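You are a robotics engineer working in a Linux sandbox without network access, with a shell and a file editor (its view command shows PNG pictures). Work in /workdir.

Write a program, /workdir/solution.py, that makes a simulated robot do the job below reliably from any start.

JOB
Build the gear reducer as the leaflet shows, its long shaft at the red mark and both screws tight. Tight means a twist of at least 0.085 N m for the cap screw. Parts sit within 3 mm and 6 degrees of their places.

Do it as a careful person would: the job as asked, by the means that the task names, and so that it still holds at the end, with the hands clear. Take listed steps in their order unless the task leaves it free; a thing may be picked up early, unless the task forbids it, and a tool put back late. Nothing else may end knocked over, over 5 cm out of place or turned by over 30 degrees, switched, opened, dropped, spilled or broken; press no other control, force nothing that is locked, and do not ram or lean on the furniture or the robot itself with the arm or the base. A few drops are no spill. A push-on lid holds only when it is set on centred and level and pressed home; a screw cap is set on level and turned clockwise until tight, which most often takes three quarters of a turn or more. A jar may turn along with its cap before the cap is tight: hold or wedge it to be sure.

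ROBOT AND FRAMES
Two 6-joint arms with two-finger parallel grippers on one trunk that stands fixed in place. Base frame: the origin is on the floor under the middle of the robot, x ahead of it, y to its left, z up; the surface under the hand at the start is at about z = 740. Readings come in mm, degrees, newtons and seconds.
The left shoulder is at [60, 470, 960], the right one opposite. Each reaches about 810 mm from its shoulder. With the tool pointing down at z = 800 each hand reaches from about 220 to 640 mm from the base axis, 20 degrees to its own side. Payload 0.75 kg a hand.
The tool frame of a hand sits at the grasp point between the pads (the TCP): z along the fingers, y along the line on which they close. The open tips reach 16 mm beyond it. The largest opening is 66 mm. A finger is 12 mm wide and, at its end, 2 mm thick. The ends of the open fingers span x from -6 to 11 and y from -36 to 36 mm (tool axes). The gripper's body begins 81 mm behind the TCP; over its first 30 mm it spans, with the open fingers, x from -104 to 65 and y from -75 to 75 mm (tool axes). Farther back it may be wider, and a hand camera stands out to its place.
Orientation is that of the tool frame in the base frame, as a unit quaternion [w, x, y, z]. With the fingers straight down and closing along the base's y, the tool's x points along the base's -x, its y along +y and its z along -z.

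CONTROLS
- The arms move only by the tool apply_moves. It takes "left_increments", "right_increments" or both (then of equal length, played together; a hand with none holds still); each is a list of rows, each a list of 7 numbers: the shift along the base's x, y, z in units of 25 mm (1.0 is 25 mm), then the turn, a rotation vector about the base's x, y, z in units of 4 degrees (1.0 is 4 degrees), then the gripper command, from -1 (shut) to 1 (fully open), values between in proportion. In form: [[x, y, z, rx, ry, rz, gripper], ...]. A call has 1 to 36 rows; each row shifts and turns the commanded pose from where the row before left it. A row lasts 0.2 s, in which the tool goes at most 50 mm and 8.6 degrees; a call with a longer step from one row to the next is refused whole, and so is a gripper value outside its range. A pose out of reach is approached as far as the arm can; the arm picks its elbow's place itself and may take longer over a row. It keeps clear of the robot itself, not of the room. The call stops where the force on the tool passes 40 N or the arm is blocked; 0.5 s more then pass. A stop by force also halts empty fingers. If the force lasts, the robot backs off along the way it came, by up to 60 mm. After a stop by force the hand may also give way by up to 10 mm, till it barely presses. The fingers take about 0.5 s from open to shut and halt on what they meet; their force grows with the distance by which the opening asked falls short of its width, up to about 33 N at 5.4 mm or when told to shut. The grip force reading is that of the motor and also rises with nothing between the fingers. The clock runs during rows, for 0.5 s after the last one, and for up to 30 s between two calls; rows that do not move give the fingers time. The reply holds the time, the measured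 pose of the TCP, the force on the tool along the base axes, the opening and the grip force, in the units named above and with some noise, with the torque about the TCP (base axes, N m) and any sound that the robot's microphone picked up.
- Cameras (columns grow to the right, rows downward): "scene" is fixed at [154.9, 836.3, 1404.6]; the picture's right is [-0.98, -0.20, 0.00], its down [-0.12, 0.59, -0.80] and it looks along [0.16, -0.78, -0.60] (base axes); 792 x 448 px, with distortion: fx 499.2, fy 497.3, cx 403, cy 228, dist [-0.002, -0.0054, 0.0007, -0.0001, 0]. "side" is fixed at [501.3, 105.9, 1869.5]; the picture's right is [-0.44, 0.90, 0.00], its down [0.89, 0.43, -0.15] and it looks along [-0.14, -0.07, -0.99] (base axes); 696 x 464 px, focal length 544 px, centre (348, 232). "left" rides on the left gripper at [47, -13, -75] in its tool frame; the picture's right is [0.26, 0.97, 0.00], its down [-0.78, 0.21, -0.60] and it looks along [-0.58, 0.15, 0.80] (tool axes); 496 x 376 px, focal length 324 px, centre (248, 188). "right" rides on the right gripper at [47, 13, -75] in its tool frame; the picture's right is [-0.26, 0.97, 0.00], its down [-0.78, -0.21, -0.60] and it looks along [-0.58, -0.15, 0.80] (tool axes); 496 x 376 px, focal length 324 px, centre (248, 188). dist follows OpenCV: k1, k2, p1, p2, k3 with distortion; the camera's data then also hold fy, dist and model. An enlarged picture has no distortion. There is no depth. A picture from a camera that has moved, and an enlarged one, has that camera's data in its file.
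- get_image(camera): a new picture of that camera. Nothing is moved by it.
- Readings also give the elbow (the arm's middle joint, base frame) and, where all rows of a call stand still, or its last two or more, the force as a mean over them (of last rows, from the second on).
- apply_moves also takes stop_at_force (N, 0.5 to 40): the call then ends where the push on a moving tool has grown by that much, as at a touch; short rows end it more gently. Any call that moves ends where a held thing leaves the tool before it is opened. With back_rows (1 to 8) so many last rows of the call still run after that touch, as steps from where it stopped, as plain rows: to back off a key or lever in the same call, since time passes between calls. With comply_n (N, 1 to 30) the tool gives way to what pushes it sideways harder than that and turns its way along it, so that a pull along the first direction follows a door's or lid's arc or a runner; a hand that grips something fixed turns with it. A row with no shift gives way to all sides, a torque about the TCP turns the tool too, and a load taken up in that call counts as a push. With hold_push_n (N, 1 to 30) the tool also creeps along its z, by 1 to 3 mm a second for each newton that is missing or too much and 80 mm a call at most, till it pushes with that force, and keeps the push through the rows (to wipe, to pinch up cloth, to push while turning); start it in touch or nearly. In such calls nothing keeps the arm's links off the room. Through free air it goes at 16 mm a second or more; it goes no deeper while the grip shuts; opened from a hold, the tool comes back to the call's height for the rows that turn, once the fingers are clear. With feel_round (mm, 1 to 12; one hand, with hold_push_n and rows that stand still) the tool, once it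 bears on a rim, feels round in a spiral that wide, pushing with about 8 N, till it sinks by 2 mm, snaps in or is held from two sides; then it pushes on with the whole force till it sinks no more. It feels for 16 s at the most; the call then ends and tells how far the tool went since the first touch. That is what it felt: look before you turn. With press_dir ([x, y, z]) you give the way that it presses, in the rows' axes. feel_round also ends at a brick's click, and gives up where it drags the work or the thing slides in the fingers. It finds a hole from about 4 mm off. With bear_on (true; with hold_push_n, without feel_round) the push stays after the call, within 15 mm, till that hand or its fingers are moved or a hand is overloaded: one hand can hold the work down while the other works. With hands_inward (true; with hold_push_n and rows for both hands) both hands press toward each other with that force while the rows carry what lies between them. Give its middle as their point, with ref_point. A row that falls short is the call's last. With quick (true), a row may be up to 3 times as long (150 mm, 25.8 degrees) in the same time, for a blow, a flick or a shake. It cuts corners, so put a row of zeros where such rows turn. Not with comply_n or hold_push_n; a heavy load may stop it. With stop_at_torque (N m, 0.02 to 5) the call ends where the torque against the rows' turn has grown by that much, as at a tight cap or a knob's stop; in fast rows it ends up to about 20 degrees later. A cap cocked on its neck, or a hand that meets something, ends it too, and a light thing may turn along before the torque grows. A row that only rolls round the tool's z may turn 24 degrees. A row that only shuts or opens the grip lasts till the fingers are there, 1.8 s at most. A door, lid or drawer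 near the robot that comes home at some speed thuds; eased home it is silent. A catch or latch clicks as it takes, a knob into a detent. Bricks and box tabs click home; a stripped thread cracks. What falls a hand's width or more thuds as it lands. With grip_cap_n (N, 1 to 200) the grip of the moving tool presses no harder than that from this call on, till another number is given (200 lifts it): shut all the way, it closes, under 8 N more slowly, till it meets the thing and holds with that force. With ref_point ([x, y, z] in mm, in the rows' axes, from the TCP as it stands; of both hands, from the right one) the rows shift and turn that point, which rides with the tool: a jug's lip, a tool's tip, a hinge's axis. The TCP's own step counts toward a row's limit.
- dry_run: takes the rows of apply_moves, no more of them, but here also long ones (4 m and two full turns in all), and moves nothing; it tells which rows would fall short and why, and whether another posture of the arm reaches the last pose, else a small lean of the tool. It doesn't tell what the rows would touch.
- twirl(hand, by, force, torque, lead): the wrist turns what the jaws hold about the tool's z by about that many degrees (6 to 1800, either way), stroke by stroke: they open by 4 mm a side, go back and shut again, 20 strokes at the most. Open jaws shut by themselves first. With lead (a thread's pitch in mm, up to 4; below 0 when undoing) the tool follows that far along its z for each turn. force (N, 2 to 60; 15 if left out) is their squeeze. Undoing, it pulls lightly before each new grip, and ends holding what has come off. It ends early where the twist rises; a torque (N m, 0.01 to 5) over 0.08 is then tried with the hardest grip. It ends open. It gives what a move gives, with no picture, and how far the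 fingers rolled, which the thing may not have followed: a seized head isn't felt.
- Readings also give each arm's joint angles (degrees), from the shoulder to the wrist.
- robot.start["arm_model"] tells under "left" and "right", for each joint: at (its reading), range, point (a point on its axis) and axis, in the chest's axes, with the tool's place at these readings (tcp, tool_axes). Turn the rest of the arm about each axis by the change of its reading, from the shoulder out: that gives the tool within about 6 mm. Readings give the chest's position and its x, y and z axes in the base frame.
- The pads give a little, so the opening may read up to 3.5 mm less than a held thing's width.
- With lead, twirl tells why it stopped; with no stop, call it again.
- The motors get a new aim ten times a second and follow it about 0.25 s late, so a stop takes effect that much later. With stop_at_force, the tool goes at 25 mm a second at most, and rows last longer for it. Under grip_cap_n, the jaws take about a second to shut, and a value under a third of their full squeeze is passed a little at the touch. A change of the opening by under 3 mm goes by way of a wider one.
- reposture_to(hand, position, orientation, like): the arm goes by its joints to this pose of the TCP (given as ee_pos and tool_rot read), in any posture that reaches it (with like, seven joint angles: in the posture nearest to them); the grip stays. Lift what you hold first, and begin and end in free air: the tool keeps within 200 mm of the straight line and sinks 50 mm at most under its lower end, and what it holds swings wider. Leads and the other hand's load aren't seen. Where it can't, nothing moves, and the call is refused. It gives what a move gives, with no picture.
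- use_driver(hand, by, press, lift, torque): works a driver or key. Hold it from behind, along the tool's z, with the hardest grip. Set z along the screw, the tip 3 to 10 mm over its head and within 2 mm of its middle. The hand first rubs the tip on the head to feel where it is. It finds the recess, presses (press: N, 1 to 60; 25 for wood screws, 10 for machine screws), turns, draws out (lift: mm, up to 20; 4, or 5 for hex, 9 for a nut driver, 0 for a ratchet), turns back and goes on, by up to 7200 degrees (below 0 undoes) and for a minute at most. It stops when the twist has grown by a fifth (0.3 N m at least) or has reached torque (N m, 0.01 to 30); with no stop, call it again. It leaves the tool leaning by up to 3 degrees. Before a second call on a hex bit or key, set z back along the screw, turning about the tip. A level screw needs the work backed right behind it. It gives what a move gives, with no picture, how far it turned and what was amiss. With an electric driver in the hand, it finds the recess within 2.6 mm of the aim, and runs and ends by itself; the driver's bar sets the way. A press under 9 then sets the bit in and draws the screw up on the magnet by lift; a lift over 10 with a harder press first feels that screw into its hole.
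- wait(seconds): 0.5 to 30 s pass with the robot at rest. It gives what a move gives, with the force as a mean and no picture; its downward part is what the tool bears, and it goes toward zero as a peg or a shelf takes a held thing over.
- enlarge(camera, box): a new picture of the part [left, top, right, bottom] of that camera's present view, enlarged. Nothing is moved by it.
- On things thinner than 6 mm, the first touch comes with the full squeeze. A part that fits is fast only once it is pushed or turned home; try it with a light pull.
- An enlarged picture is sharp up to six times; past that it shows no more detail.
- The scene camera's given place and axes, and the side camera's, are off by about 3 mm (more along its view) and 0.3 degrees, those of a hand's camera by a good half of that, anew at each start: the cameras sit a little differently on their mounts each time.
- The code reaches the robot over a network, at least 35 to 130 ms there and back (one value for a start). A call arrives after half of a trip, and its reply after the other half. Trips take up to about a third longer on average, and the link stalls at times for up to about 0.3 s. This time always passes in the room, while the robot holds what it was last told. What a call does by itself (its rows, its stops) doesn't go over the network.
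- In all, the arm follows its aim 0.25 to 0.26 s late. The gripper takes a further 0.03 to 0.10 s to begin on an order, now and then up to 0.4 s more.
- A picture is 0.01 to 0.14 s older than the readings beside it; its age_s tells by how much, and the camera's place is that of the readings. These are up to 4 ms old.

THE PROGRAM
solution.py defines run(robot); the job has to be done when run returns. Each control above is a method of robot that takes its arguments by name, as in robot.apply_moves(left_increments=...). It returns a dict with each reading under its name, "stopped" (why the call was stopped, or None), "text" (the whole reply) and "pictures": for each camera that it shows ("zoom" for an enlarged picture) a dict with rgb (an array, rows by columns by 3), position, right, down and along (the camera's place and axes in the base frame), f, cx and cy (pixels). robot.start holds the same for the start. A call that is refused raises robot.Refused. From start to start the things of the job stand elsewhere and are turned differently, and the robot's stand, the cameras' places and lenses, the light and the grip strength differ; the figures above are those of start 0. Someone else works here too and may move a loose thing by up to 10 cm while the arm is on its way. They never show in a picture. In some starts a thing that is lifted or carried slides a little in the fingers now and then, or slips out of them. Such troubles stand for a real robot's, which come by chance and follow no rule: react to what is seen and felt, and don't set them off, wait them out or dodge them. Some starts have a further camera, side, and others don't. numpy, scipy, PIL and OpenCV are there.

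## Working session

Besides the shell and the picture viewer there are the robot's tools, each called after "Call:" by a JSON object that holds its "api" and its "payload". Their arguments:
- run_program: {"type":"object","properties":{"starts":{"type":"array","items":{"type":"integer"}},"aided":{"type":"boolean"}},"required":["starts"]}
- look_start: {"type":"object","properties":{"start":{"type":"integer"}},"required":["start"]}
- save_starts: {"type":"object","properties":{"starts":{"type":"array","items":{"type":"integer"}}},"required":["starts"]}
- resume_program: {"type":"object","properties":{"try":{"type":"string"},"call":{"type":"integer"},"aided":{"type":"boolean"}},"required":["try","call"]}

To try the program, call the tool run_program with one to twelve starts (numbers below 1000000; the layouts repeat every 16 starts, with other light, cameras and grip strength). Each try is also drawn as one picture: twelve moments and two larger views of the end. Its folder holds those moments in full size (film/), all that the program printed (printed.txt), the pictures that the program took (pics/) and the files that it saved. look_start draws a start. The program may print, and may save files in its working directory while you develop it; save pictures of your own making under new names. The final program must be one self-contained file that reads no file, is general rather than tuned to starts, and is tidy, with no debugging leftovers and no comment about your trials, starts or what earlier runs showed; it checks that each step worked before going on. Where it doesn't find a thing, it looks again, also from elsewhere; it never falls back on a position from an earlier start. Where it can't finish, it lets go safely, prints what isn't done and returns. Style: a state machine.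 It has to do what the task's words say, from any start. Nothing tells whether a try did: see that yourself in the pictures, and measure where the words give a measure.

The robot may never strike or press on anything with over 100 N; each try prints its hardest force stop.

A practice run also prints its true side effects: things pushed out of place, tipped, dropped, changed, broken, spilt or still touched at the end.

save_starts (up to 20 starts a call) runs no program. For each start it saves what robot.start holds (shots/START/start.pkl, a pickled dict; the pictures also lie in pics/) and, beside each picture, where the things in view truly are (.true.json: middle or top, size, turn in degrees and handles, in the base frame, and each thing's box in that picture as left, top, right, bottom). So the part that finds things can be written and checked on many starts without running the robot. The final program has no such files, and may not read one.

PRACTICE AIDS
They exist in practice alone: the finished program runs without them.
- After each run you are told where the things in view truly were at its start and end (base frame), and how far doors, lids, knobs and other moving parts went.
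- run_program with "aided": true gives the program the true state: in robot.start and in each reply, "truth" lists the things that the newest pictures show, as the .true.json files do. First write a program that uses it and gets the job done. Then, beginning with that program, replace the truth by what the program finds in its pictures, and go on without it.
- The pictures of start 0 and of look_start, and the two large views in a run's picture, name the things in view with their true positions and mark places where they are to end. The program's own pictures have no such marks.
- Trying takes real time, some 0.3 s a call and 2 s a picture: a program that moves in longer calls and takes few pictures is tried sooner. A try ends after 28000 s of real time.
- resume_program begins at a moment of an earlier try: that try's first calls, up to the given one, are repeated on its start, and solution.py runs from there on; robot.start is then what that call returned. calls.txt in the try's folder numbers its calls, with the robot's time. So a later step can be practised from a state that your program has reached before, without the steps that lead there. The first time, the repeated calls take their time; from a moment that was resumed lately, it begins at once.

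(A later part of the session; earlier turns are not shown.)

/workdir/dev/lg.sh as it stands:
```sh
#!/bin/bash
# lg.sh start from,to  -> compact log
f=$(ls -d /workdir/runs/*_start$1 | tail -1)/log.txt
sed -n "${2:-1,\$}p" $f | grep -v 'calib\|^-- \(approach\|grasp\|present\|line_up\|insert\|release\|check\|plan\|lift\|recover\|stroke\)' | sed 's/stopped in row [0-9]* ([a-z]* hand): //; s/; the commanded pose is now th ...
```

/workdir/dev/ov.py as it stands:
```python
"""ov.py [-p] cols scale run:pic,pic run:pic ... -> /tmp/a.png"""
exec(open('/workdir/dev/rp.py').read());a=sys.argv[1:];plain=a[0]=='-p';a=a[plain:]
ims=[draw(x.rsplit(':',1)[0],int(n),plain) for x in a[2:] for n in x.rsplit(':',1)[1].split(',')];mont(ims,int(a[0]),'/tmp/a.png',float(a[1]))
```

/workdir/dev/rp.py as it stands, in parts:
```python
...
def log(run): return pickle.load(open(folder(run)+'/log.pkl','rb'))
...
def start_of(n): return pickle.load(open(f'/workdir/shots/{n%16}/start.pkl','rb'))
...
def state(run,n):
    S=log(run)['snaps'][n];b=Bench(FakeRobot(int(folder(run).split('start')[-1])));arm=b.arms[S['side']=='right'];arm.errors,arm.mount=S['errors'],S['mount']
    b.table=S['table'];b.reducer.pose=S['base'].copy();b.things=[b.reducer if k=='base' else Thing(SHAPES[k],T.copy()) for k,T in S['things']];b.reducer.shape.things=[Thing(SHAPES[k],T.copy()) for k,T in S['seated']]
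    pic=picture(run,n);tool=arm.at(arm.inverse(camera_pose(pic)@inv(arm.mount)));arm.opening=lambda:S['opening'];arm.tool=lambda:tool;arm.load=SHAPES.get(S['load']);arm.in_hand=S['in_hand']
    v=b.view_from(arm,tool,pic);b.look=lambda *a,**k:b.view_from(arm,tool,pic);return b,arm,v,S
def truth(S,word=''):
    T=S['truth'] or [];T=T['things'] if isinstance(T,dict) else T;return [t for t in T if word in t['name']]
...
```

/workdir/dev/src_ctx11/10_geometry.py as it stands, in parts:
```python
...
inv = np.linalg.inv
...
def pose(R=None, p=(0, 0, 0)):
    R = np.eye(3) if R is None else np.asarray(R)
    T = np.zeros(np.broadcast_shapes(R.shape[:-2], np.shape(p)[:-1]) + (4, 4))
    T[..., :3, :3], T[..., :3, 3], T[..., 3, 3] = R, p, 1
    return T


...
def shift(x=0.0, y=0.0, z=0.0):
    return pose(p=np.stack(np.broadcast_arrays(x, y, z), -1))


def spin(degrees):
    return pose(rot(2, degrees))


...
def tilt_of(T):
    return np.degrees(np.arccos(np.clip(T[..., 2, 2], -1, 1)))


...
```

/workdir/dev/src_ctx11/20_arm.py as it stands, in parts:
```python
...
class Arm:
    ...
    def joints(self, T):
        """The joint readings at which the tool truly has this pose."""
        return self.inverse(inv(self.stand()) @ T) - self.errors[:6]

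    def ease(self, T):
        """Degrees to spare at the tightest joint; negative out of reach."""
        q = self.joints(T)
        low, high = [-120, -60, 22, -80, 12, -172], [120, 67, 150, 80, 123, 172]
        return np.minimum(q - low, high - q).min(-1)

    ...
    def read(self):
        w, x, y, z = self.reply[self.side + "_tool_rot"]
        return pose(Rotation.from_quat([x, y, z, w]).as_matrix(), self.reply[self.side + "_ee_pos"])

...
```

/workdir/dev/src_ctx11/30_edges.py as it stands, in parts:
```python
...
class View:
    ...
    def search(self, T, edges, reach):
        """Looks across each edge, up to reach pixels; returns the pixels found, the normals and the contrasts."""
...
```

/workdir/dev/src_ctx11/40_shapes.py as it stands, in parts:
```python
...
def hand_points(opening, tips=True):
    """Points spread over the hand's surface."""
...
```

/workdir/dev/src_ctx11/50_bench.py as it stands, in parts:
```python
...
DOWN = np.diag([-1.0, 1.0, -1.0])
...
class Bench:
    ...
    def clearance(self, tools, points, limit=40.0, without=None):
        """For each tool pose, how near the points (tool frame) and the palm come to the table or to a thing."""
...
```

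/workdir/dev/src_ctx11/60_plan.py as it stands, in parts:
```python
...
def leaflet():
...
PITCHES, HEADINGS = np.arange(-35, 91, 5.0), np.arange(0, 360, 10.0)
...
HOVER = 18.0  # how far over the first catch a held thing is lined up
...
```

View /tmp/a.png

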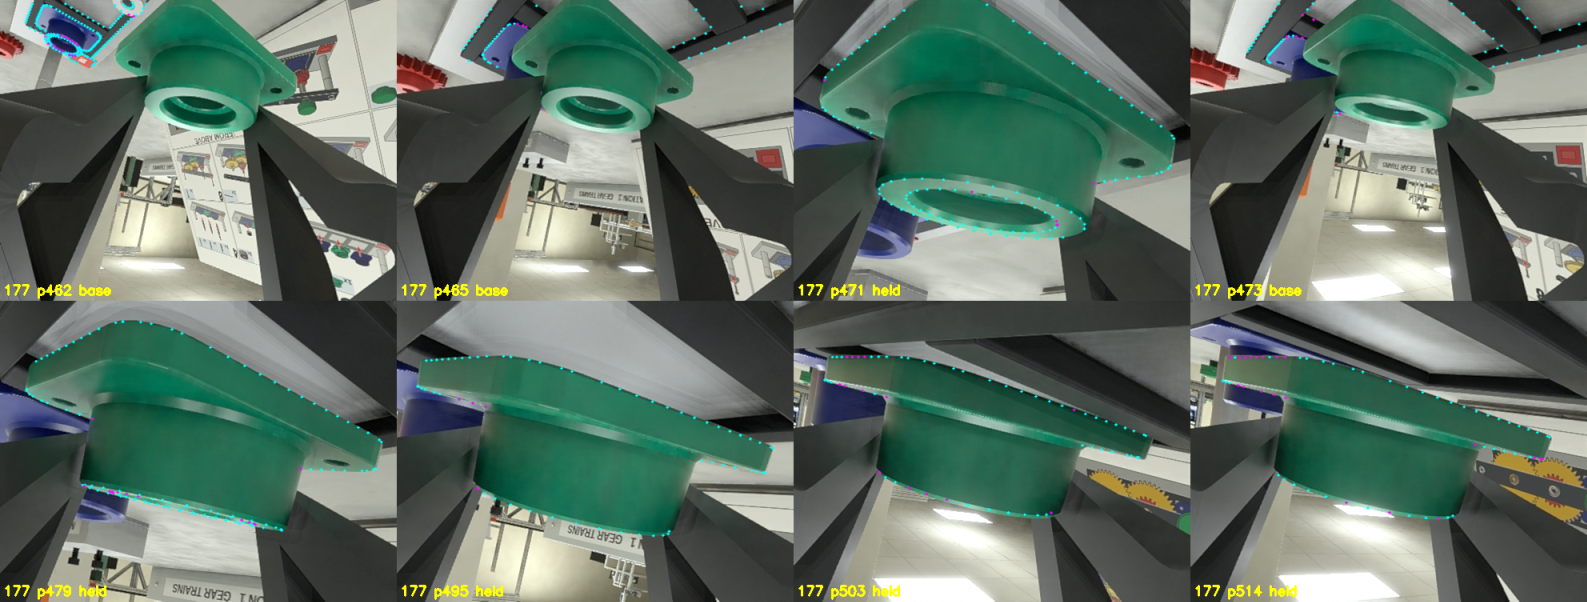

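```bash
cd /workdir; cat > /tmp/c.py <<'E'
import re,glob,numpy as np
np.set_printoptions(suppress=True,precision=1,linewidth=200)
rows=[]
for f in sorted(glob.glob('runs/024_*/log.txt')):
    L=open(f).read().split('\n');pitch=0;trial=None;buf=[]
    for l in L:
        w=l.split()
        if not w: continue
        if w[0]=='=====': 
            m=re.search(r'pitch (\S+)',l);pitch=float(m.group(1)) if m else 0
        if w[0]=='TRIAL': trial=(w[1],int(w[2]),float(w[-1]));buf=[]
        if w[0]=='corner': buf.append((int(w[1]),[float(x) for x in re.findall(r'-?\d+\.?\d*',l.split(None,2)[2])]))
        if w[0] in('RESULT','cornered'):
            r=[float(x) for x in re.findall(r'-?\d+\.?\d*',l[l.index('['):l.index(']')])]
            if len(buf)==3 and buf[0][0]==0 and (not trial or trial[0] in 'B'):
                a,b=np.array(buf[0][1]),np.array(buf[1][1])
                rows.append((np.hypot(*b[6:8]),f[-11:-8],pitch,trial and trial[2],np.hypot(*b[3:5]),np.hypot(*(b[6:8]-a[6:8])),np.hypot(*r[:2]),r[5]))
            buf=[];trial=None
for r in sorted(rows,key=lambda r:r[0]): print('F %.0f  %s p%.0f ease %s lag %.1f dF %.0f -> tilt %.1f h %.1f'%r)
E
python3 /tmp/c.py
```

```text
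F 2  181 p25 ease None lag 1.0 dF 2 -> tilt 0.3 h 0.4
F 3  181 p10 ease -10.7 lag 20.2 dF 1 -> tilt 1.8 h 4.3
F 3  181 p10 ease None lag 17.1 dF 6 -> tilt 0.2 h 0.1
F 4  177 p45 ease None lag 27.6 dF 4 -> tilt 2.4 h 6.4
F 4  177 p45 ease -13.24 lag 27.2 dF 7 -> tilt 1.2 h 7.0
F 6  181 p25 ease -10.7 lag 21.2 dF 2 -> tilt 2.2 h 3.8
F 7  180 p10 ease 5.36 lag 4.8 dF 11 -> tilt 0.1 h 0.6
F 9  177 p45 ease None lag 30.1 dF 3 -> tilt 0.8 h 4.3
F 9  177 p45 ease None lag 28.2 dF 5 -> tilt 0.8 h 5.0
F 9  177 p35 ease None lag 12.1 dF 13 -> tilt 1.1 h 0.2
F 10  179 p45 ease None lag 3.9 dF 7 -> tilt 0.1 h 0.7
F 10  178 p20 ease None lag 14.9 dF 4 -> tilt 1.7 h 0.4
F 11  187 p25 ease None lag 5.5 dF 11 -> tilt 0.2 h -1.4
F 11  189 p0 ease None lag 4.5 dF 8 -> tilt 0.4 h -0.3
F 12  189 p5 ease None lag 3.9 dF 14 -> tilt 0.2 h -0.1
F 14  187 p20 ease None lag 4.5 dF 14 -> tilt 0.2 h -0.2
F 15  178 p0 ease 9.03 lag 3.5 dF 19 -> tilt 0.4 h 0.1
F 15  176 p15 ease 6.96 lag 4.0 dF 16 -> tilt 1.8 h 0.5
F 15  189 p0 ease None lag 4.6 dF 16 -> tilt 0.4 h 0.2
F 15  176 p0 ease None lag 4.0 dF 11 -> tilt 0.6 h 0.7
F 15  178 p0 ease None lag 4.2 dF 15 -> tilt 0.3 h 0.3
F 16  176 p0 ease None lag 4.1 dF 17 -> tilt 0.2 h 0.4
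F 16  186 p0 ease None lag 5.0 dF 11 -> tilt 0.4 h 0.2
F 16  181 p25 ease None lag 69.2 dF 1 -> tilt 1.5 h 4.7
F 16  182 p5 ease None lag 4.7 dF 16 -> tilt 0.2 h 0.0
F 17  176 p0 ease 15.18 lag 4.2 dF 17 -> tilt 0.8 h 0.5
F 17  176 p0 ease -1.34 lag 4.6 dF 18 -> tilt 0.1 h 0.1
F 17  180 p10 ease None lag 3.8 dF 20 -> tilt 0.3 h 0.5
F 17  186 p0 ease None lag 5.4 dF 18 -> tilt 0.2 h -0.1
F 17  182 p15 ease None lag 5.3 dF 12 -> tilt 0.2 h -0.4
F 17  176 p30 ease None lag 4.3 dF 17 -> tilt 0.3 h -0.5
F 18  188 p25 ease None lag 4.7 dF 11 -> tilt 0.9 h 0.6
F 18  178 p-15 ease 5.29 lag 5.2 dF 11 -> tilt 0.6 h -0.7
F 18  187 p25 ease None lag 3.5 dF 10 -> tilt 1.2 h 0.5
F 19  179 p20 ease 1.94 lag 3.6 dF 17 -> tilt 0.9 h 0.5
F 19  186 p15 ease None lag 5.0 dF 21 -> tilt 0.6 h -0.2
F 19  184 p5 ease None lag 4.3 dF 20 -> tilt 0.3 h -0.1
F 20  178 p-15 ease None lag 5.0 dF 16 -> tilt 1.1 h 0.0
F 20  188 p25 ease None lag 4.3 dF 15 -> tilt 0.3 h 0.7
F 20  179 p30 ease 5.06 lag 4.3 dF 19 -> tilt 0.8 h 0.5
F 20  178 p20 ease 7.27 lag 3.8 dF 21 -> tilt 0.5 h 0.1
F 20  184 p20 ease None lag 5.2 dF 21 -> tilt 0.1 h 0.2
F 21  181 p25 ease None lag 4.8 dF 23 -> tilt 0.1 h 0.5
F 22  181 p40 ease 3.78 lag 3.5 dF 17 -> tilt 1.1 h 1.2
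F 23  179 p30 ease 4.97 lag 4.1 dF 14 -> tilt 5.4 h 5.8
F 23  178 p20 ease None lag 5.0 dF 14 -> tilt 5.4 h 3.5
F 24  188 p35 ease None lag 3.8 dF 21 -> tilt 0.3 h 0.7
F 24  177 p40 ease None lag 4.5 dF 19 -> tilt 11.3 h 7.1
F 24  182 p25 ease None lag 5.2 dF 19 -> tilt 0.9 h 0.5
F 25  184 p30 ease None lag 4.5 dF 25 -> tilt 0.4 h -0.2
F 26  177 p35 ease 7.24 lag 4.4 dF 28 -> tilt 2.7 h 1.4
F 27  177 p40 ease None lag 3.7 dF 25 -> tilt 9.9 h 5.6
F 30  177 p45 ease None lag 3.7 dF 29 -> tilt 2.4 h 1.5
F 30  177 p40 ease None lag 4.0 dF 22 -> tilt 8.8 h 5.2
```

```bash
cd /workdir; cat > /tmp/c.py <<'E'
exec(open('/workdir/dev/rp.py').read())
S=log(182)['snaps'];last=None
for n,s in S.items():
    T=[t for t in truth(s,'housing') if abs(t['centre'][0]-470)<12 and -130<t['centre'][1]<-100]
    if T:
        k=(T[0]['centre'],T[0]['yaw'],T[0]['tilt'])
        if k!=last: print(n,k,s['load'])
        last=k
E
python3 /tmp/c.py; n=$(grep -n 'leg bearing right 0.62' runs/024_start182/log.txt | head -1 | cut -d: -f1); dev/lg.sh 182 $n,$((n+22)) 150 | tail -8;  n=$(grep -n 'leg bridge' runs/024_start182/log.txt | head -1 | cut -d: -f1); dev/lg.sh 182 $n,$((n+80)) 150 | head -40; n=$(grep -n 'leg bridge' runs/024_start188/log.txt | head -1 | cut -d: -f1); dev/lg.sh 188 $n,$((n+40)) 150 | head -24
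```

```text
193 ([469.0, -116.0, 790.0], -1.0, 1) blue housing
200 ([468.0, -114.0, 766.0], -2.0, 0) blue housing
206 ([468.0, -114.0, 765.0], -2.0, 0) None
421 ([468.0, -114.0, 766.0], -2.0, 0) bearing
425 ([467.0, -114.0, 767.0], -1.0, 4) None
549 ([470.0, -114.0, 768.0], -2.0, 4) stepped shaft
551 ([470.0, -114.0, 767.0], -2.0, 4) stepped shaft
685 ([469.0, -114.0, 767.0], -2.0, 4) large gear
held 0.83 85 [0.1 -0.4 0 0 0 0.1] 24.8 p412
base 0.84 107 [0 0 -0.2 0.3 -0.4 0.9] p413
part blue housing 0.97 62 [59.7 0.7 36.5] 90.04 was [59.8 0.2] 90 p414
dip 0 8.85 [0 0] [-0.2 0.2 0.2 -0.2 -0.5 9.5] [0.1 0 0.1 -2.1 0.8 5.4] [0.5 0.3 1.7]
down [-0.1 -0.2 0.1 -0.4 0.4 2.4] [-9.2 -7.2 5.5]
held 0.73 74 [-0.3 0.6 0 0 0 -0.1] 24.8 p421
inserted [0.3 0.3 0.1 -0.5 0.5 2.3]
seated 0.55 94 | 0.76 82 [2 -0.6 0 -0.3 -1.9 2.2] | 0.77 83 [3.7 -1.5 0 -0.1 -1.4 1.7] p425 [([467, -115, 776], -110, 4)]
===== leg bridge bar right 2.01 pitch 5 0 [224.1 -4.6 751.4] False
inspect bridge bar 0.83 85 [0 -0.1 0.1 -0.5 -0.2 0.3] 84.09 p691 [([219, -5, 757], -96, 0)]
TEXT 691 right hand REACH: row 2 (row 2: the arm would meet the robot's body; short by 8 mm and 0 degrees)
!!!! Setback('the right hand met something on its way')
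===== leg bridge bar right 2.75 pitch 5 0 [224.2 -5 751.4] False
inspect bridge bar 0.83 85 [0 -0.1 0 -0.2 -0.2 0 ] 84.07 p695 [([219, -5, 757], -96, 0)]
TEXT 695 right hand REACH: row 2 (row 2: the arm would meet the robot's body; short by 9 mm and 0 degrees)
!!!! Setback('the right hand met something on its way')
===== leg bridge bar right 3.52 pitch 5 0 [224.4 -5.2 751.4] False
inspect bridge bar 0.83 85 [0 0 0 0 0 0.2] 84.06 p699 [([219, -5, 757], -96, 0)]
TEXT 699 right hand REACH: row 2 (row 2: the arm would meet the robot's body; short by 8 mm and 0 degrees)
!!!! Setback('the right hand met something on its way')
===== leg bridge bar right 4.44 pitch 5 0 [224.5 -5.2 751.4] False
inspect bridge bar 0.83 85 [0 -0.1 0 0.2 0.2 0.2] 84.08 p703 [([219, -5, 757], -96, 0)]
TEXT 703 right hand REACH: row 1 (row 1: the arm would meet the robot's body; short by 4 mm and 0 degrees)
!!!! Setback('the right hand met something on its way')
===== leg bridge bar right 4.98 pitch 5 0 [224.3 -5 751.4] False
inspect bridge bar 0.82 84 [0 -0.1 0 -0.1 -0.2 0.1] 84.07 p707 [([219, -5, 757], -96, 0)]
TEXT 707 right hand REACH: row 2 (row 2: the arm would meet the robot's body; short by 8 mm and 0 degrees)
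!!!! Setback('the right hand met something on its way')
===== leg bridge bar right 5.68 pitch 5 0 [224.5 -5.2 751.4] False
inspect bridge bar 0.83 85 [0 -0.1 0 0 0.3 -0.1] 84.07 p711 [([219, -5, 757], -96, 0)]
TEXT 711 right hand REACH: row 2 (row 2: the arm would meet the robot's body; short by 9 mm and 0 degrees)
!!!! Setback('the right hand met something on its way')
===== leg bridge bar right 6.22 pitch -10 0 [224.2 -5.1 751.4] False
inspect bridge bar 0.85 88 [0 -0.1 0 -0.3 -0.1 0.1] 84.07 p715 [([219, -5, 757], -96, 0)]
grasp [-0.1 -0.2 0.1 0.5 -0.3 -0.7] 27.5
held 0.78 58 [3.4 -0.1 -0.3 -0.1 0.4 2 ] 27.7 p723
base 0.91 43 [0.6 0.3 0 -1.2 0.1 -1.9] p724
part long shaft 0.69 61 [-60.8 2.2 122.5] -129.58 was [-59.2 0.4] -129.08 p725
part short shaft 0 0 [0.4 -0.5 105 ] 165.38 was [0.4 -0.5] -164.62 p726
part stepped shaft 0 0 [58.6 -1.6 105 ] -9.89 was [58.6 -1.6] 20.11 p727
held 0.79 57 [0.1 -0.1 0.1 0.1 -0.1 -0.2] 27.7 p729
base 0 0 [0 0 0 0 0 1.1] p730
dip 0 30 [0 0] [0.2 -0.2 0 0 0.8 32.2] [-0.5 0.4 -0.2 -0.8 -1.9 20.5] [-6.1 -4.9 -1.5]
dip 0 20 [0 0] [-0.5 0.4 -0.2 -0.8 -1.9 20.5] [0 0.1 0 0.1 0.3 16.7] [0.5 0.7 1.6]
more [0.2 -0.1 -0.1 0.7 0.7 14.7] [0.2 -0.4 3.6]
dip 0 13 [0 0] [0.2 -0.1 -0.1 0.7 0.7 14.7] [0.1 -0.1 -0.2 0.5 1 12 ] [-0.3 -1.1 5.4]
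more [0.7 -0.2 -0.3 1.1 2.1 11.8] [1.6 1.3 10.2]
dip 1 13 [-1.4 -1.5] [-0.3 0.4 0.2 -2.4 -2 12.5] [0.3 -0.3 -0.1 -1 -1.1 7 ] [4.5 4.9 0.7]
===== leg bridge bar right 1.02 pitch 10 0 [293.6 -56.2 751.5] False
inspect bridge bar 0.83 83 [0 0 0 -0.5 0.2 0.4] 83.63 p533 [([291, -56, 757], -96, 0)]
grasp [-0.1 -0.2 0 -0.4 -0.2 -0.8] 27.8
held 0.85 82 [0.7 -0.2 -0.1 -0.6 0 0.2] 27.8 p540
base 0.73 36 [0 -0.3 1.4 0.1 -2.5 -1 ] p541
part long shaft 0.7 63 [-58.5 0.5 122.6] -29.13 was [-59 -0.6] -21.72 p542
part short shaft 0 0 [1.2 2.2 105 ] -89.26 was [1.2 2.2] -59.26 p543
part stepped shaft 0.74 32 [61.9 -0.1 105.7] 149.94 was [60.3 -0.3] 149.31 p544
held 0.84 81 [0.1 0 0 0 0 0 ] 27.8 p546
base 0 0 [0 0 0 0 0 0.8] p547
!!!! Setback('the right hand met something on its way')
held 0.84 81 [0.1 0 0 -0.1 0 0.1] 27.8 p552
base 0.76 48 [-0.1 -0.4 -0.5 0.4 1 0.3] p553
part long shaft 0.73 65 [-58.2 -1.2 122.7] -28.44 was [-59 -0.6] -21.72 p554
part short shaft 0 0 [1.2 2.2 105 ] -89.26 was [1.2 2.2] -59.26 p555
part stepped shaft 0.73 22 [62.7 -0.8 105.1] 149.34 was [61.9 -0.1] 149.94 p556
held 0.84 81 [-0.3 -0.1 0 0.1 0 -0.2] 27.8 p558
base 0 0 [0 0 0 0 0 0.5] p559
dip 0 30 [0 0] [0.1 0.1 -0.1 0 0.1 32.5] [0.1 0 -0.2 0.3 -0.3 23.7] [2.2 2 -1.1]
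dip 0 20 [0 0] [0.1 0 -0.2 0.3 -0.3 23.7] [0.1 0 -0.1 -0.1 -0.7 16.3] [-1.7 -2.5 -0.4]
dip 0 13 [0 0] [0.1 0 -0.1 -0.1 -0.7 16.3] [0.3 -0.3 -0.2 0.7 -0.1 12.1] [-2.9 -1.9 0.7]
dip 1 13 [-0.6 1.8] [0.1 -0.2 -0.1 0.6 2.5 18.6] [0.6 -0.4 0 0.4 3.2 13.4] [0.5 -0.7 5.5]
held 0.84 81 [0.2 0.1 0 -0.1 0 0.1] 27.8 p571
dip 2 13 [-2 0.3] [-0.1 0.2 0 -1.6 -0.5 14.8] [0.4 -0.5 -0.1 -0.2 0.7 9.6] [-2.3 -2.4 3 ]
```

```bash
cd /workdir; dev/lg.sh 187 1,400 140 | grep -v '^--\|identify\|^corner ' | sed -n '3,52p'; n=$(grep -n "doesn't sit" runs/024_start187/log.txt | head -1 | cut -d: -f1); dev/lg.sh 187 $((n-16)),$((n+16)) 170
```

```text
===== leg blue housing left 11.33 pitch 25 280 [587.7 191 739.7] False
inspect blue housing 0.95 93 [0.1 -0.1 0.1 -0.5 -0.8 1.2] 47.36 p111 [([588, 190, 751], 47, 0)]
grasp [0.1 0.4 -0.2 0 -1 0.2] 35.9
held 0.93 94 [-0.3 -0.3 0.1 0.6 -2.3 1.9] 35.9 p119
base 0.99 153 [0 -0.1 0 -0.2 0.1 0.1] p120
!!!! "the blue housing can't be seated with this grip"
held 0.99 100 [0 0 0 0 0 0] 35.9 p122
held 0.94 95 [0 0 0 0 0 0] 35.9 p125
stood [-0.1 -0.2 0.2 -0.2 -0.7 1.3]
inspect blue housing 0.94 95 [0.1 -0.1 0 -0.2 0.5 1 ] 50.24 p131 [([575, 174, 751], 50, 0)]
===== leg blue housing left 11.31 pitch 25 280 [574.9 174.5 739.7] False
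inspect blue housing 0.92 90 [0.1 -0.1 0 -0.2 0.1 1.2] 50.23 p133 [([575, 174, 751], 50, 0)]
grasp [0.1 0.3 0.2 -0.5 -0.2 0.1] 36.1
held 0.91 92 [-0.3 -0.2 0 0.6 -2.5 2 ] 36.1 p140
base 0.99 152 [0 0 0 0.3 -0.1 -0.3] p141
!!!! "the blue housing can't be seated with this grip"
held 0.99 99 [0 0 0.1 0 0.1 0 ] 36.1 p143
held 0.95 95 [0 0 0 0 0 0] 36.1 p146
stood [0.1 0.1 -0.1 -0.2 0.3 1.1]
inspect blue housing 0.94 95 [0.1 -0.1 0.1 -0.3 0.6 1 ] 49.98 p154 [([574, 175, 751], 50, 0)]
===== leg blue housing left 11.38 pitch 25 280 [574 175.1 739.7] False
inspect blue housing 0.91 87 [0 -0.1 0 0 -0.1 1 ] 49.94 p156 [([574, 175, 751], 50, 0)]
grasp [-0.1 0.1 0 -1 0.2 -0.9] 35.7
held 0.9 87 [0 0 0.1 0.4 -1.1 1.8] 35.7 p166
base 0.99 153 [0 0 0 0 0.2 0.2] p167
held 0.95 84 [-0.1 0.1 -0.1 0 -0.1 0 ] 35.7 p169
base 0.73 80 [0.1 0 0 -0.1 -0.5 0.4] p170
held 0.99 75 [0.6 -0.1 1 -0.3 1.6 0.6] 35.7 p176
cornered [1.2 -0.1 0.1 2 -1.2 0.5]
held 0.97 73 [0 0 -0.2 0 0.1 0 ] 35.7 p178
inserted [0 -0.1 -0.3 0.7 -0.2 0.2]
seated 0.87 136 | 0.83 72 [0 0.1 0.4 -0.4 0.3 0.2] | 0.83 72 [0 0.1 0.4 -0.4 0.4 0.2] p182 [([416, -75, 765], 0, 0)]
===== leg green housing left 6.99 pitch 0 300 [244.5 183.4 739.7] [250 125]
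inspect green housing 0.83 101 [0 -0.2 0.1 0.2 -1 0.1] -24.5 p184 [([245, 182, 750], -24, 0)]
grasp [0 -0.1 0.2 -0.7 0.3 0.4] 39.7
held 0.81 83 [0.1 -0.3 0.4 0.3 -0.1 0.1] 39.7 p191
held 0.81 83 [-0.1 0 0.1 0 0 0 ] 39.7 p195
stood [-0.2 -0.1 -0.3 0 -1 0.7]
inspect green housing 0.91 110 [-0.1 -0.1 -0.4 -0.2 -0.4 0.1] 19.39 p203 [([250, 123, 750], 19, 0)]
===== leg green housing right 3.6 pitch 20 80 [250.3 123.6 739.7] False
inspect green housing 0.95 93 [-0.1 -0.1 0 -2.7 0.9 0.7] 19.38 p206 [([250, 123, 750], 19, 0)]
grasp [-0.1 -0.1 -0.1 -0.6 -0.4 0.3] 40.1
held 0.9 83 [-0.2 0 -0.3 0.2 0.2 0.1] 40.1 p216
base 0.83 165 [0 0 0 -1.1 -0.3 0.3] p217
held 0.86 78 [0 0.2 0 0 -0.1 0.1] 40.1 p219
base 0.81 87 [-0.1 0.1 0.2 0.8 0 0 ] p220
held 0.88 70 [-0.3 -0.5 -0.7 -0.3 -1.8 1 ] 40.1 p226
cornered [-0.2 -0.1 -0.3 1.2 0.5 -0.2]
held 0.88 70 [-0.2 0 0 0 0 0 ] 40.1 p228
inserted [0 -0.1 -0.3 1 0.5 0.1]
held 0.9 92 [1.3 0.4 0 0 0.1 -0.1] 25 p431
base 0.79 99 [0.1 0 -0.2 0.3 0.9 0.9] p432
part blue housing 0.68 42 [60.1 1.1 36.7] 89.5 was [60.3 0.1] 90 p433
dip 0 8.85 [0 0] [-0.1 0.2 0.2 0.4 -0.2 11.3] [0.4 -0.3 -0.4 2.5 -0.1 8.4] [0.3 -0.4 9.4]
dip 1 8.85 [-1 0.1] [-0.1 0.4 -0.2 -2.3 -0.3 10.7] [0.1 -0.4 -0.2 0 0.3 6.8] [-2.5 -2.3 7.4]
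more [0 -0.2 -0.2 -0.5 -0.1 5.2] [-7.7 -6.6 11.9]
down [0.1 -0.3 -0.2 -1.2 0.1 3.2] [-4.4 -3.2 12 ]
down [0.2 0.1 0 -1.3 0.1 2.2] [-9.8 -8 13.5]
held 0.72 73 [13.1 5.3 0 0.3 -1.4 2 ] 24.7 p443
inserted [5.3 -13.1 -0.1 -0.5 0.7 4.5]
seated 0.78 112 | 0.48 52 [2.7 -0.1 0 1.1 -2 5.4] | 0.66 71 [12.5 6.3 0.1 -0.2 0.1 5.2] p447 [([415, -196, 778], -70, 18)]
seated 0.81 206 | 0.56 61 [2.8 -0.2 0 0.9 -1 3.9] | 0.89 96 [13.4 5.2 0.2 -0.1 -0.3 7.4] p449 [([415, -196, 778], -70, 18)]
part blue housing 0.84 96 [60 -0.3 36.5] 90.38 was [60 0.3] 90 p450
!!!! Setback("the bearing doesn't sit in its place")
===== leg bearing right 2.05 pitch -10 110 [414.6 -195.2 776.6] False
inspect bearing 0.77 83 [-0.5 0.2 0 0.2 -0.6 -1.8] -90.54 p453 [([415, -196, 778], -70, 18)]
grasp [-0.1 -0.3 -0.1 -0.1 -0.2 0.1] 24.8
held 0.68 69 [2.9 2.6 0 0.2 -0.5 -1.7] 24.8 p460
base 0.77 280 [0 0.2 0.5 0.4 -1.4 -0.6] p461
part blue housing 0.95 82 [60.1 0.2 36.6] 89.86 was [60 -0.3] 90 p462
held 0.66 67 [-0.5 0.8 0 0 -0.1 0.1] 24.8 p464
base 0.6 63 [-0.1 0.3 0 0.2 -0.1 -0.2] p465
part blue housing 0.85 55 [59.8 -0.6 38.1] 90.08 was [60.1 0.2] 90 p466
```

```bash
cd /workdir; cat > /tmp/c.py <<'E'
exec(open('/workdir/dev/rp.py').read())
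st=leaflet()
for run,n,k in ((187,120,0),(182,269,3),(177,514,1)):
    b,arm,v,S=state(run,n);s=st[k];tools=s.pose(b.reducer)@spin(HEADINGS)@inv(arm.in_hand);tools=tools[HEADINGS%s.shape.fits==0]
    e=np.minimum(arm.ease(tools),arm.ease(shift(z=s.entry+HOVER)@tools));j=np.argsort(-e)[:3]
    print(run,e[j],b.clearance(tools[j],hand_points(s.shape.width+8,False),9),arm.joints(tools[j[0]]),tilt_of(tools[j[0]]@pose(DOWN)))
print(start_of(0)['arm_model']['left']['range'],arm.bend)
E
python3 /tmp/c.py; grep -h "TEXT.*short by" runs/024_*/log.txt | sed 's/.*(row [0-9]*: //; s/; short.*//' | sort | uniq -c
```

```text
187 [  6.91 -11.67] [-0.02  9.  ] [-53.14  60.09  48.64 -16.1   49.89  36.4 ] 24.920469947144284
182 [0.82 0.62 0.47] [ 1.57  3.55 -1.39] [-47.18  66.18  31.38  -1.52  75.31   2.67] 9.111552653327573
177 [-25.9  -43.24] [-7.19 -5.89] [ -45.35   86.24   11.25   29.26  147.6  -151.07] 68.36726241203223
[[-175.0, 175.0], [-104.0, 70.0], [0.0, 0.0], [2.0, 178.0], [-175.0, 175.0], [-105.0, 126.0], [-175.0, 175.0]] 11.231186414140545
     23 joint 2 at its end (1 is at the shoulder)
      6 joint 5 at its end (1 is at the shoulder)
      6 the arm would meet the robot's body
```

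```bash
cd /workdir; for s in 180 181; do n=$(grep -n "slipped" runs/024_start$s/log.txt | tail -1 | cut -d: -f1); dev/lg.sh $s $((n-3)),$((n+40)) 150 | head -24; done;  dev/lg.sh 181 1,60 150 | grep -n 'identify bridge\|!!!\|stock' | head
```

```text
TRIAL B 0 dir 0.97 ease -10.9
above [-1.4 -0.4 -0.2 -34.9 32.2 11.9]
TEXT 221 the held thing left the tool
!!!! Lost('the green housing slipped from the fingers')
-- take_stock l green housing t 318.2 call 223
identify green housing 0.59 0.6 0.5 0.5 [483.5 96.7 735.7] 65.44 2.69 p227
identify small gear 0.44 0.44 0.18 0.18 [490.2 171.6 733.4] -5.14 2.1 p228
identify green housing 0.67 0.69 0.5 0.5 [479.8 101.5 750.4] 68.07 1.77 p231
identify small gear 0.46 0.46 0.26 0.26 [490.3 171.9 732.6] 3.24 2.47 p232
identify green housing 0.68 0.71 0.48 0.48 [480.4 101.2 749 ] 68.17 1.47 p235
identify small gear 0.42 0.42 0.2 0.2 [485.6 169.6 746.6] 0.24 2.4 p236
identify small gear 0.42 0.42 0.2 0.2 [488.7 172.1 744.2] -6.56 1.8 p239
identify green housing 0.63 0.57 0.34 0.29 [488.2 95.5 738.7] 65.65 3.62 p242
identify green housing 0.66 0.45 0.45 0.33 [477.6 100.4 749.9] 68 4.54 p250
identify small gear 0.47 0.45 0.29 0.26 [491.2 172.4 747.7] 2.42 1.38 p258
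identify green housing 0.54 0.54 0.4 0.4 [486.3 98 742.3] 66.59 3.17 p261
identify small gear 0.52 0.52 0.28 0.28 [498.2 165.8 725.9] -9.96 1.77 p262
identify green housing 0.6 0.6 0.4 0.41 [477.8 101.2 748.9] 72.83 5.62 p283
identify small gear 0.52 0.51 0.32 0.32 [488.3 185.2 727.9] -17.75 3.34 p284
identify green housing 0.71 0.43 0.46 0.32 [479.9 101.1 749.1] 68.87 3.62 p292
identify small gear 0.45 0.45 0.33 0.33 [503.6 170.9 733.1] 6.16 3.16 p293
stock ['green housing']
!!!! Setback('not found: green housing')
-- take_stock l green housing t 412 call 293
held 0.74 59 [5.3 2.3 0.2 -0.2 0.5 -1.2] 24.3 p520
RESULT D [-6.4 -6.2 0.8 0.2 -0.4 5.5] [([537, -15, 771], 16, 9)]
TEXT 520 the held thing left the tool
!!!! Lost('the blue housing slipped from the fingers')
-- take_stock l blue housing t 742 call 522
identify blue housing 0.86 0.86 0.62 0.62 [544.2 -9.2 741.6] 14.75 1.72 p527
stock []
!!!! Lost("the blue housing can't be reached")
-- take_stock l blue housing t 753.6 call 527
stock []
!!!! Lost("the blue housing can't be reached")
-- take_stock l blue housing t 756.3 call 528
stock []
!!!! Lost("the blue housing can't be reached")
-- take_stock l blue housing t 758.8 call 529
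stock []
!!!! Lost("the blue housing can't be reached")
-- take_stock l blue housing t 761.6 call 530
stock []
!!!! Lost("the blue housing can't be reached")
-- take_stock l blue housing t 764.3 call 531
stock []
!!!! Lost("the blue housing can't be reached")
-- take_stock l blue housing t 767 call 532
6:-- take_stock l blue housing t 52 call 34
15:identify bridge bar 0.59 0.51 0.56 0.49 [401.5 -59.8 752.4] -86.42 0.63 p50
16:identify bridge bar 0.93 0.6 0.9 0.58 [398.5 1.1 751.7] -86.63 0.27 p51
25:identify bridge bar 0.61 0.61 0.56 0.56 [397.6 61.1 749.7] -86.87 0.8 p65
26:identify bridge bar 0.77 0.46 0.76 0.46 [403 -57.8 751.3] -87 0.43 p66
27:identify bridge bar 0.78 0.64 0.82 0.68 [399.3 2.5 751.8] -86.95 0.3 p67
28:identify bridge bar 0.78 0.42 0.66 0.36 [399.5 1.7 752 ] -86.88 0.54 p77
29:identify bridge bar 0.47 0.36 0.41 0.32 [402.8 -58.7 751.9] -86.96 1.14 p78
30:identify bridge bar 0.86 0.52 0.87 0.53 [396.7 -0.3 753.3] -86.99 0.33 p83
31:identify bridge bar 0.67 0.46 0.65 0.45 [392.6 59.4 754.4] -86.58 0.4 p84
```

```bash
cd /workdir; python3 dev/ov.py 4 0.8 180:227,231,235,283,228 181:527,51,83
```

```text
(no output)
```

View /tmp/a.png

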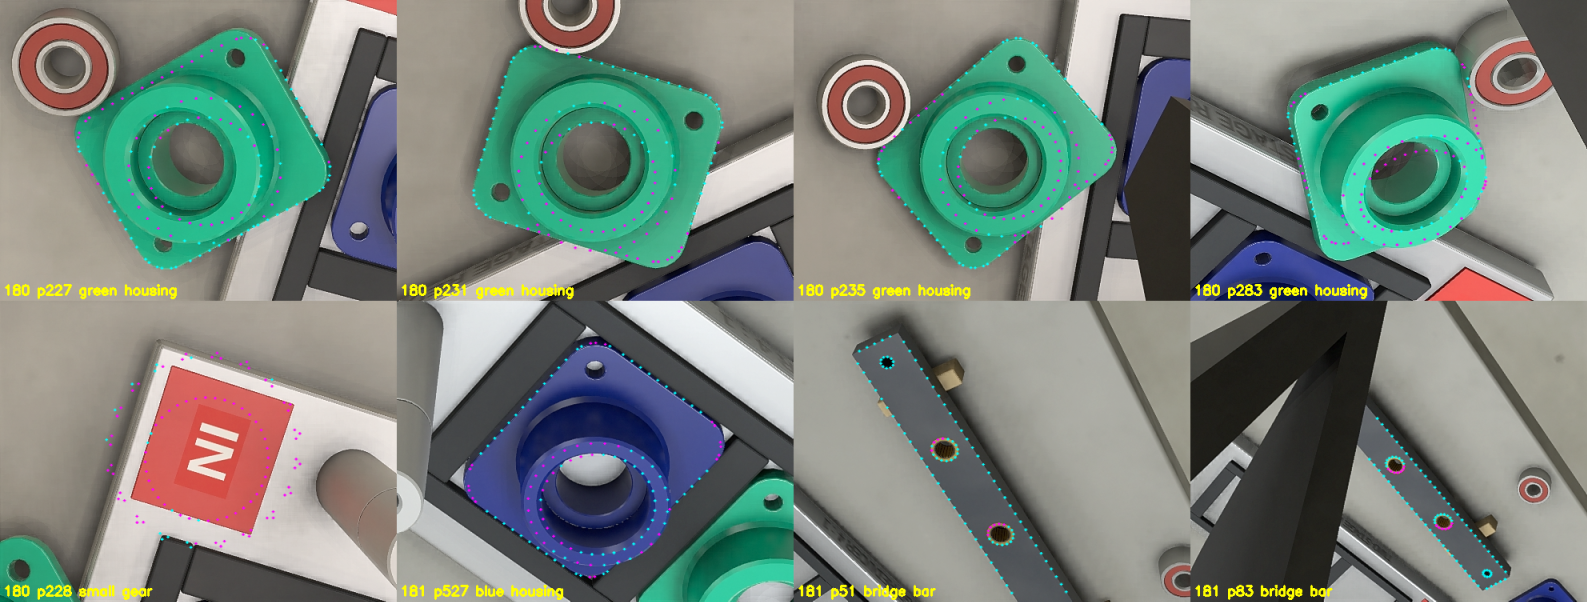

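```bash
cd /workdir; for f in runs/02[0-3]_*/log.txt; do s=$(echo $f | sed 's/runs.//; s/.log.txt//'); echo "$s $(grep -c '^-- lift_out' $f) $(grep -h 'slipped\|DROP' $f | cut -c1-42 | tr '\n' ';')"; done | awk 'NF>2 || 1' | cut -c1-200 | awk '{n+=$2} NF>2{print} END{print n, "lifts"}'
```

```text
022_start146 0 !!!! Lost('the blue housing slipped from t;
022_start151 0 !!!! Lost('the short shaft slipped from th;
022_start157 0 !!!! Lost('the bridge bar slipped from the;
023_start166 14 !!!! Lost('the bearing slipped from the fi;
023_start170 8 DROP blue [255.8 249.2 793.7];!!!! Lost('the blue housing slipped from t;DROP bearing [329.8 266.4 792.8];!!!! Lost('the bearing slipped from the fi;DROP long [478.1 349.2 799. ];!!!! L
023_start171 9 DROP bridge [271.3 -150.3 802.1];!!!! Lost('the bridge bar slipped from the;DROP screw [559.6 -393.5 801.6];!!!! Lost('the screw slipped from the fing;DROP hand [467. -601.2 792.7];!!!!
023_start172 14 DROP green [587.1 281.6 790.5];!!!! Lost('the green housing slipped from ;DROP short [474.8 189.5 797.9];!!!! Lost('the short shaft slipped from th;DROP large [299.6 -258.3 794. ];!!!!
023_start174 9 !!!! Lost('the bearing slipped from the fi;
159 lifts
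```

```bash
cd /workdir; for s in 166 174; do n=$(grep -n "slipped" runs/023_start$s/log.txt | head -1 | cut -d: -f1); dev/lg.sh $s $((n-8)),$((n+14)) 130; echo; done; for s in 146 151 157; do n=$(grep -n "slipped" runs/022_start$s/log.txt | head -1 | cut -d: -f1); sed -n "$((n-4)),$((n))p" runs/022_start$s/log.txt | cut -c1-130; echo; done; python3 dev/st.py 023 | cut -c1-330
```

```text
===== leg bearing right 4.09 pitch 10 70 [472.8 -55.8 768.3] False
inspect bearing 0.82 89 [-0.9 0.5 0 0 -0.1 -0.2] -32.19 p364 [([469, -55, 774], 43, 0)]
grasp [0.1 0.1 -0.1 0.3 0.2 -0.4] 24.8
!!!! Lost('the bearing slipped from the fingers')
-- take_stock r bearing t 638.8 call 370
identify bearing 0.69 0.69 0.99 0.99 [473.4 -55.3 770.1] -0 0.92 p374
stock []
===== leg bearing right 2.15 pitch 15 50 [472.7 -55.8 772.4] False
inspect bearing 0.81 87 [0 0 0 0.4 0.5 -3.4] -0 p376 [([470, -54, 774], 36, 0)]
grasp [0.2 0.1 0.2 0.1 -0.6 -0.9] 0.0
!!!! Lost("the bearing wasn't caught")

===== leg bearing left 7.67 pitch 10 320 [391.7 174.9 738.6] [325 -50]
inspect bearing 0.9 97 [0 0 0 -0.2 0.6 0.9] 0 p292 [([400, 173, 746], 73, 0)]
grasp [0.1 0.3 0.1 0.8 0.2 0.2] 25.3
TEXT 298 the held thing left the tool
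!!!! Lost('the bearing slipped from the fingers')
-- take_stock l bearing t 522.6 call 300
identify bearing 0.86 0.86 1 1 [384.5 172.8 741.7] -0 0.07 p304
stock []
===== leg bearing left 7.69 pitch 10 320 [385.4 171.7 738.6] [325 -50]
inspect bearing 0.88 95 [0 0 0 0 0.7 0.6] -0 p306 [([394, 171, 746], 79, 0)]
grasp [0.2 -0.3 0.6 -0.9 -0.7 -0.1] 24.7
-- set_down l bearing t 541.8 call 312
held 0.68 68 [-0.1 0.1 0 -0.5 0.4 0.8] 24.7 p315

-- grasp l blue housing t 126.4 call 71
  grasp [-0.2 0. 0.2 -0. 0.6 -0.8] 36.1
-- present l blue housing t 135.6 call 77
      TEXT 78 heard: thud | stopped in row 11 (left hand): the held thing left the tool; the commanded pose is now the measured on
!!!! Lost('the blue housing slipped from the fingers')

-- grasp l short shaft t 862.2 call 483
  grasp [-0. 0.1 -0.1 -0.6 -0.8 -0.3] 11.1
-- set_down l short shaft t 871.5 call 488
      TEXT 489 stopped in row 9 (left hand): the held thing left the tool; the commanded pose is now the measured one
!!!! Lost('the short shaft slipped from the fingers')

-- grasp l bridge bar t 259.4 call 161
  grasp [-0.1 0. 0. 0.2 0.6 -0.5] 27.4
-- present l bridge bar t 271.2 call 169
      TEXT 170 stopped in row 9 (left hand): the held thing left the tool; the commanded pose is now the measured one
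!!!! Lost('the bridge bar slipped from the fingers')

160 t=1474  blho:c1(-0) grho:c2(1) blho:c1(0) be:d1(2) be:d3(2) be:d2(4) losh:d1(2) shsh:d1(4) stsh:d1(2) smge:d3(2) lage:d3(0) smge:d2(-0) lage:d6s4(4) <doesnt sit in > lage:(4) brba:d5(-1)~ sc:d13(4) sc:d6(1)
   T@1089.......!!
   T@1219........!!~ hawh:d1s2(1)
161 t=503  blho:c1(1) <isnt where it >~ grho:c1(1) blho:c2(1) <cant be seated>~ be:d1(6) <doesnt sit in > <wasnt caught> <has moved> <wasnt caught> <has moved> <wasnt caught>
163 t=1670  blho:c1(1) <met something >+ <cant be seated>~ grho:c9(14) <hangs 14 mm ab> grho:c4(11) <hangs 11 mm ab> grho:c4(12) <hangs 11 mm ab> grho:c2(-0)~ blho:c4(1) be:d1(4) be:d12(7) <hangs 7 mm abo> be:d2(3)~ be:d2(3) <has moved> losh:d1(4) <has moved>++ <isnt where it > <not found: sho>++
164 t=2311  blho:c2(1) grho:c2(0) blho:c1(-0) be:d1(2) be:d4(0) be:d1(4) losh:d2(3) shsh:d1(2) stsh:d1(2)~ smge:d3(2)~ lage:d8(3)~ smge:d2(-1) lage:d5(2) brba:d3(4) <doesnt sit in > brba:(4)~ sc:d12(29) <hangs 29 mm ab> sc:d13(18) <hangs 18 mm ab> sc:d2(0) sc:d2(5)
   T@1520.......!!
   T@1671....................................!! <the screws hea>
   T@2066.!!!.!.!.!!. <the screws hea>
   T@2224..!.!!.!
165 t=640  blho:c2(-0) grho:c2(1) <met something >+ <cant be seated>~ <met something > <cant be seated>~ <met something > <cant be seated>~ <met something >
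166 t=985  blho:c2(0)~ grho:c2(-0)~ blho:c3(0) be:d2(4)~ be:d1(2) <doesnt sit in > be:d1(1) <doesnt sit in > be:d1(1) <doesnt sit in > <slipped from t> <wasnt caught> be:d12(13) <hangs 13 mm ab> <cant be seated>~~ <met something >
168 t=1290  blho:c1(-0) grho:c1(0) blho:c3(0) be:d2(5) be:d1(0) be:d3(4) <has moved>+ losh:d1(2) shsh:d1(1) stsh:d1(6)~ smge:d3(-0) lage:d3(4) <doesnt sit in > lage:(4) <doesnt sit in > lage:(4) <doesnt sit in > lage:(4) <doesnt sit in > lage:(4) <doesnt sit in > lage:d3(0) smge:d2(2) lage:d3(1) brba:d3(2)~ <isnt where it >~ sc:
170 t=1599  <slipped from t> blho:c1(1) <slipped from t> be:d1(4) <slipped from t> <not found: lon>+++++ <slipped from t>~ smge:d3(2)
171 t=917  <met something > blho:c2(-0) be:d8(3) losh:d2(2) <slipped from t> brba:d3(1) <slipped from t> sc:d4(3) <cant be reache>++++++ <slipped from t> hawh:d3s3(3)
172 t=2304  <slipped from t> <met something > grho:c5(0) be:d3(2) <slipped from t> <not found: sho>+++++ <slipped from t> lage:d2(2) <doesnt sit in > lage:(-3) <doesnt sit in > lage:(-2) <doesnt sit in > lage:(-2) <doesnt sit in > lage:d2(2) <doesnt sit in > lage:d2(0) <doesnt sit in > <met something >++ <cant be seated>~ <met s
174 t=704  <met something > <cant be seated>~ blho:c2(0) <met something >+ <cant be seated>~ grho:c4(0) blho:c2(-1) <slipped from t>~ be:d3(4) be:d2(2) <doesnt sit in > <cant be reache>+++++
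175 t=2313 ~ blho:c2(0) grho:c1(0)~ blho:c2(-0) be:d1(3) be:d1(1)~ be:d6(6) <doesnt sit in > be:d2(6) <has moved>++ losh:d2(4)~ shsh:d4(1)~ stsh:d1(2) smge:d3(1) lage:d4s2(1) smge:d2(-0) lage:d3(1) brba:d3(2) <cant be seated>~ sc:d12(30) <hangs 30 mm ab> sc:d10(1) sc:d13(19) <hangs 19 mm ab> sc:d13(16) <doesnt sit in > sc:d14(16
   T@1980............................
```

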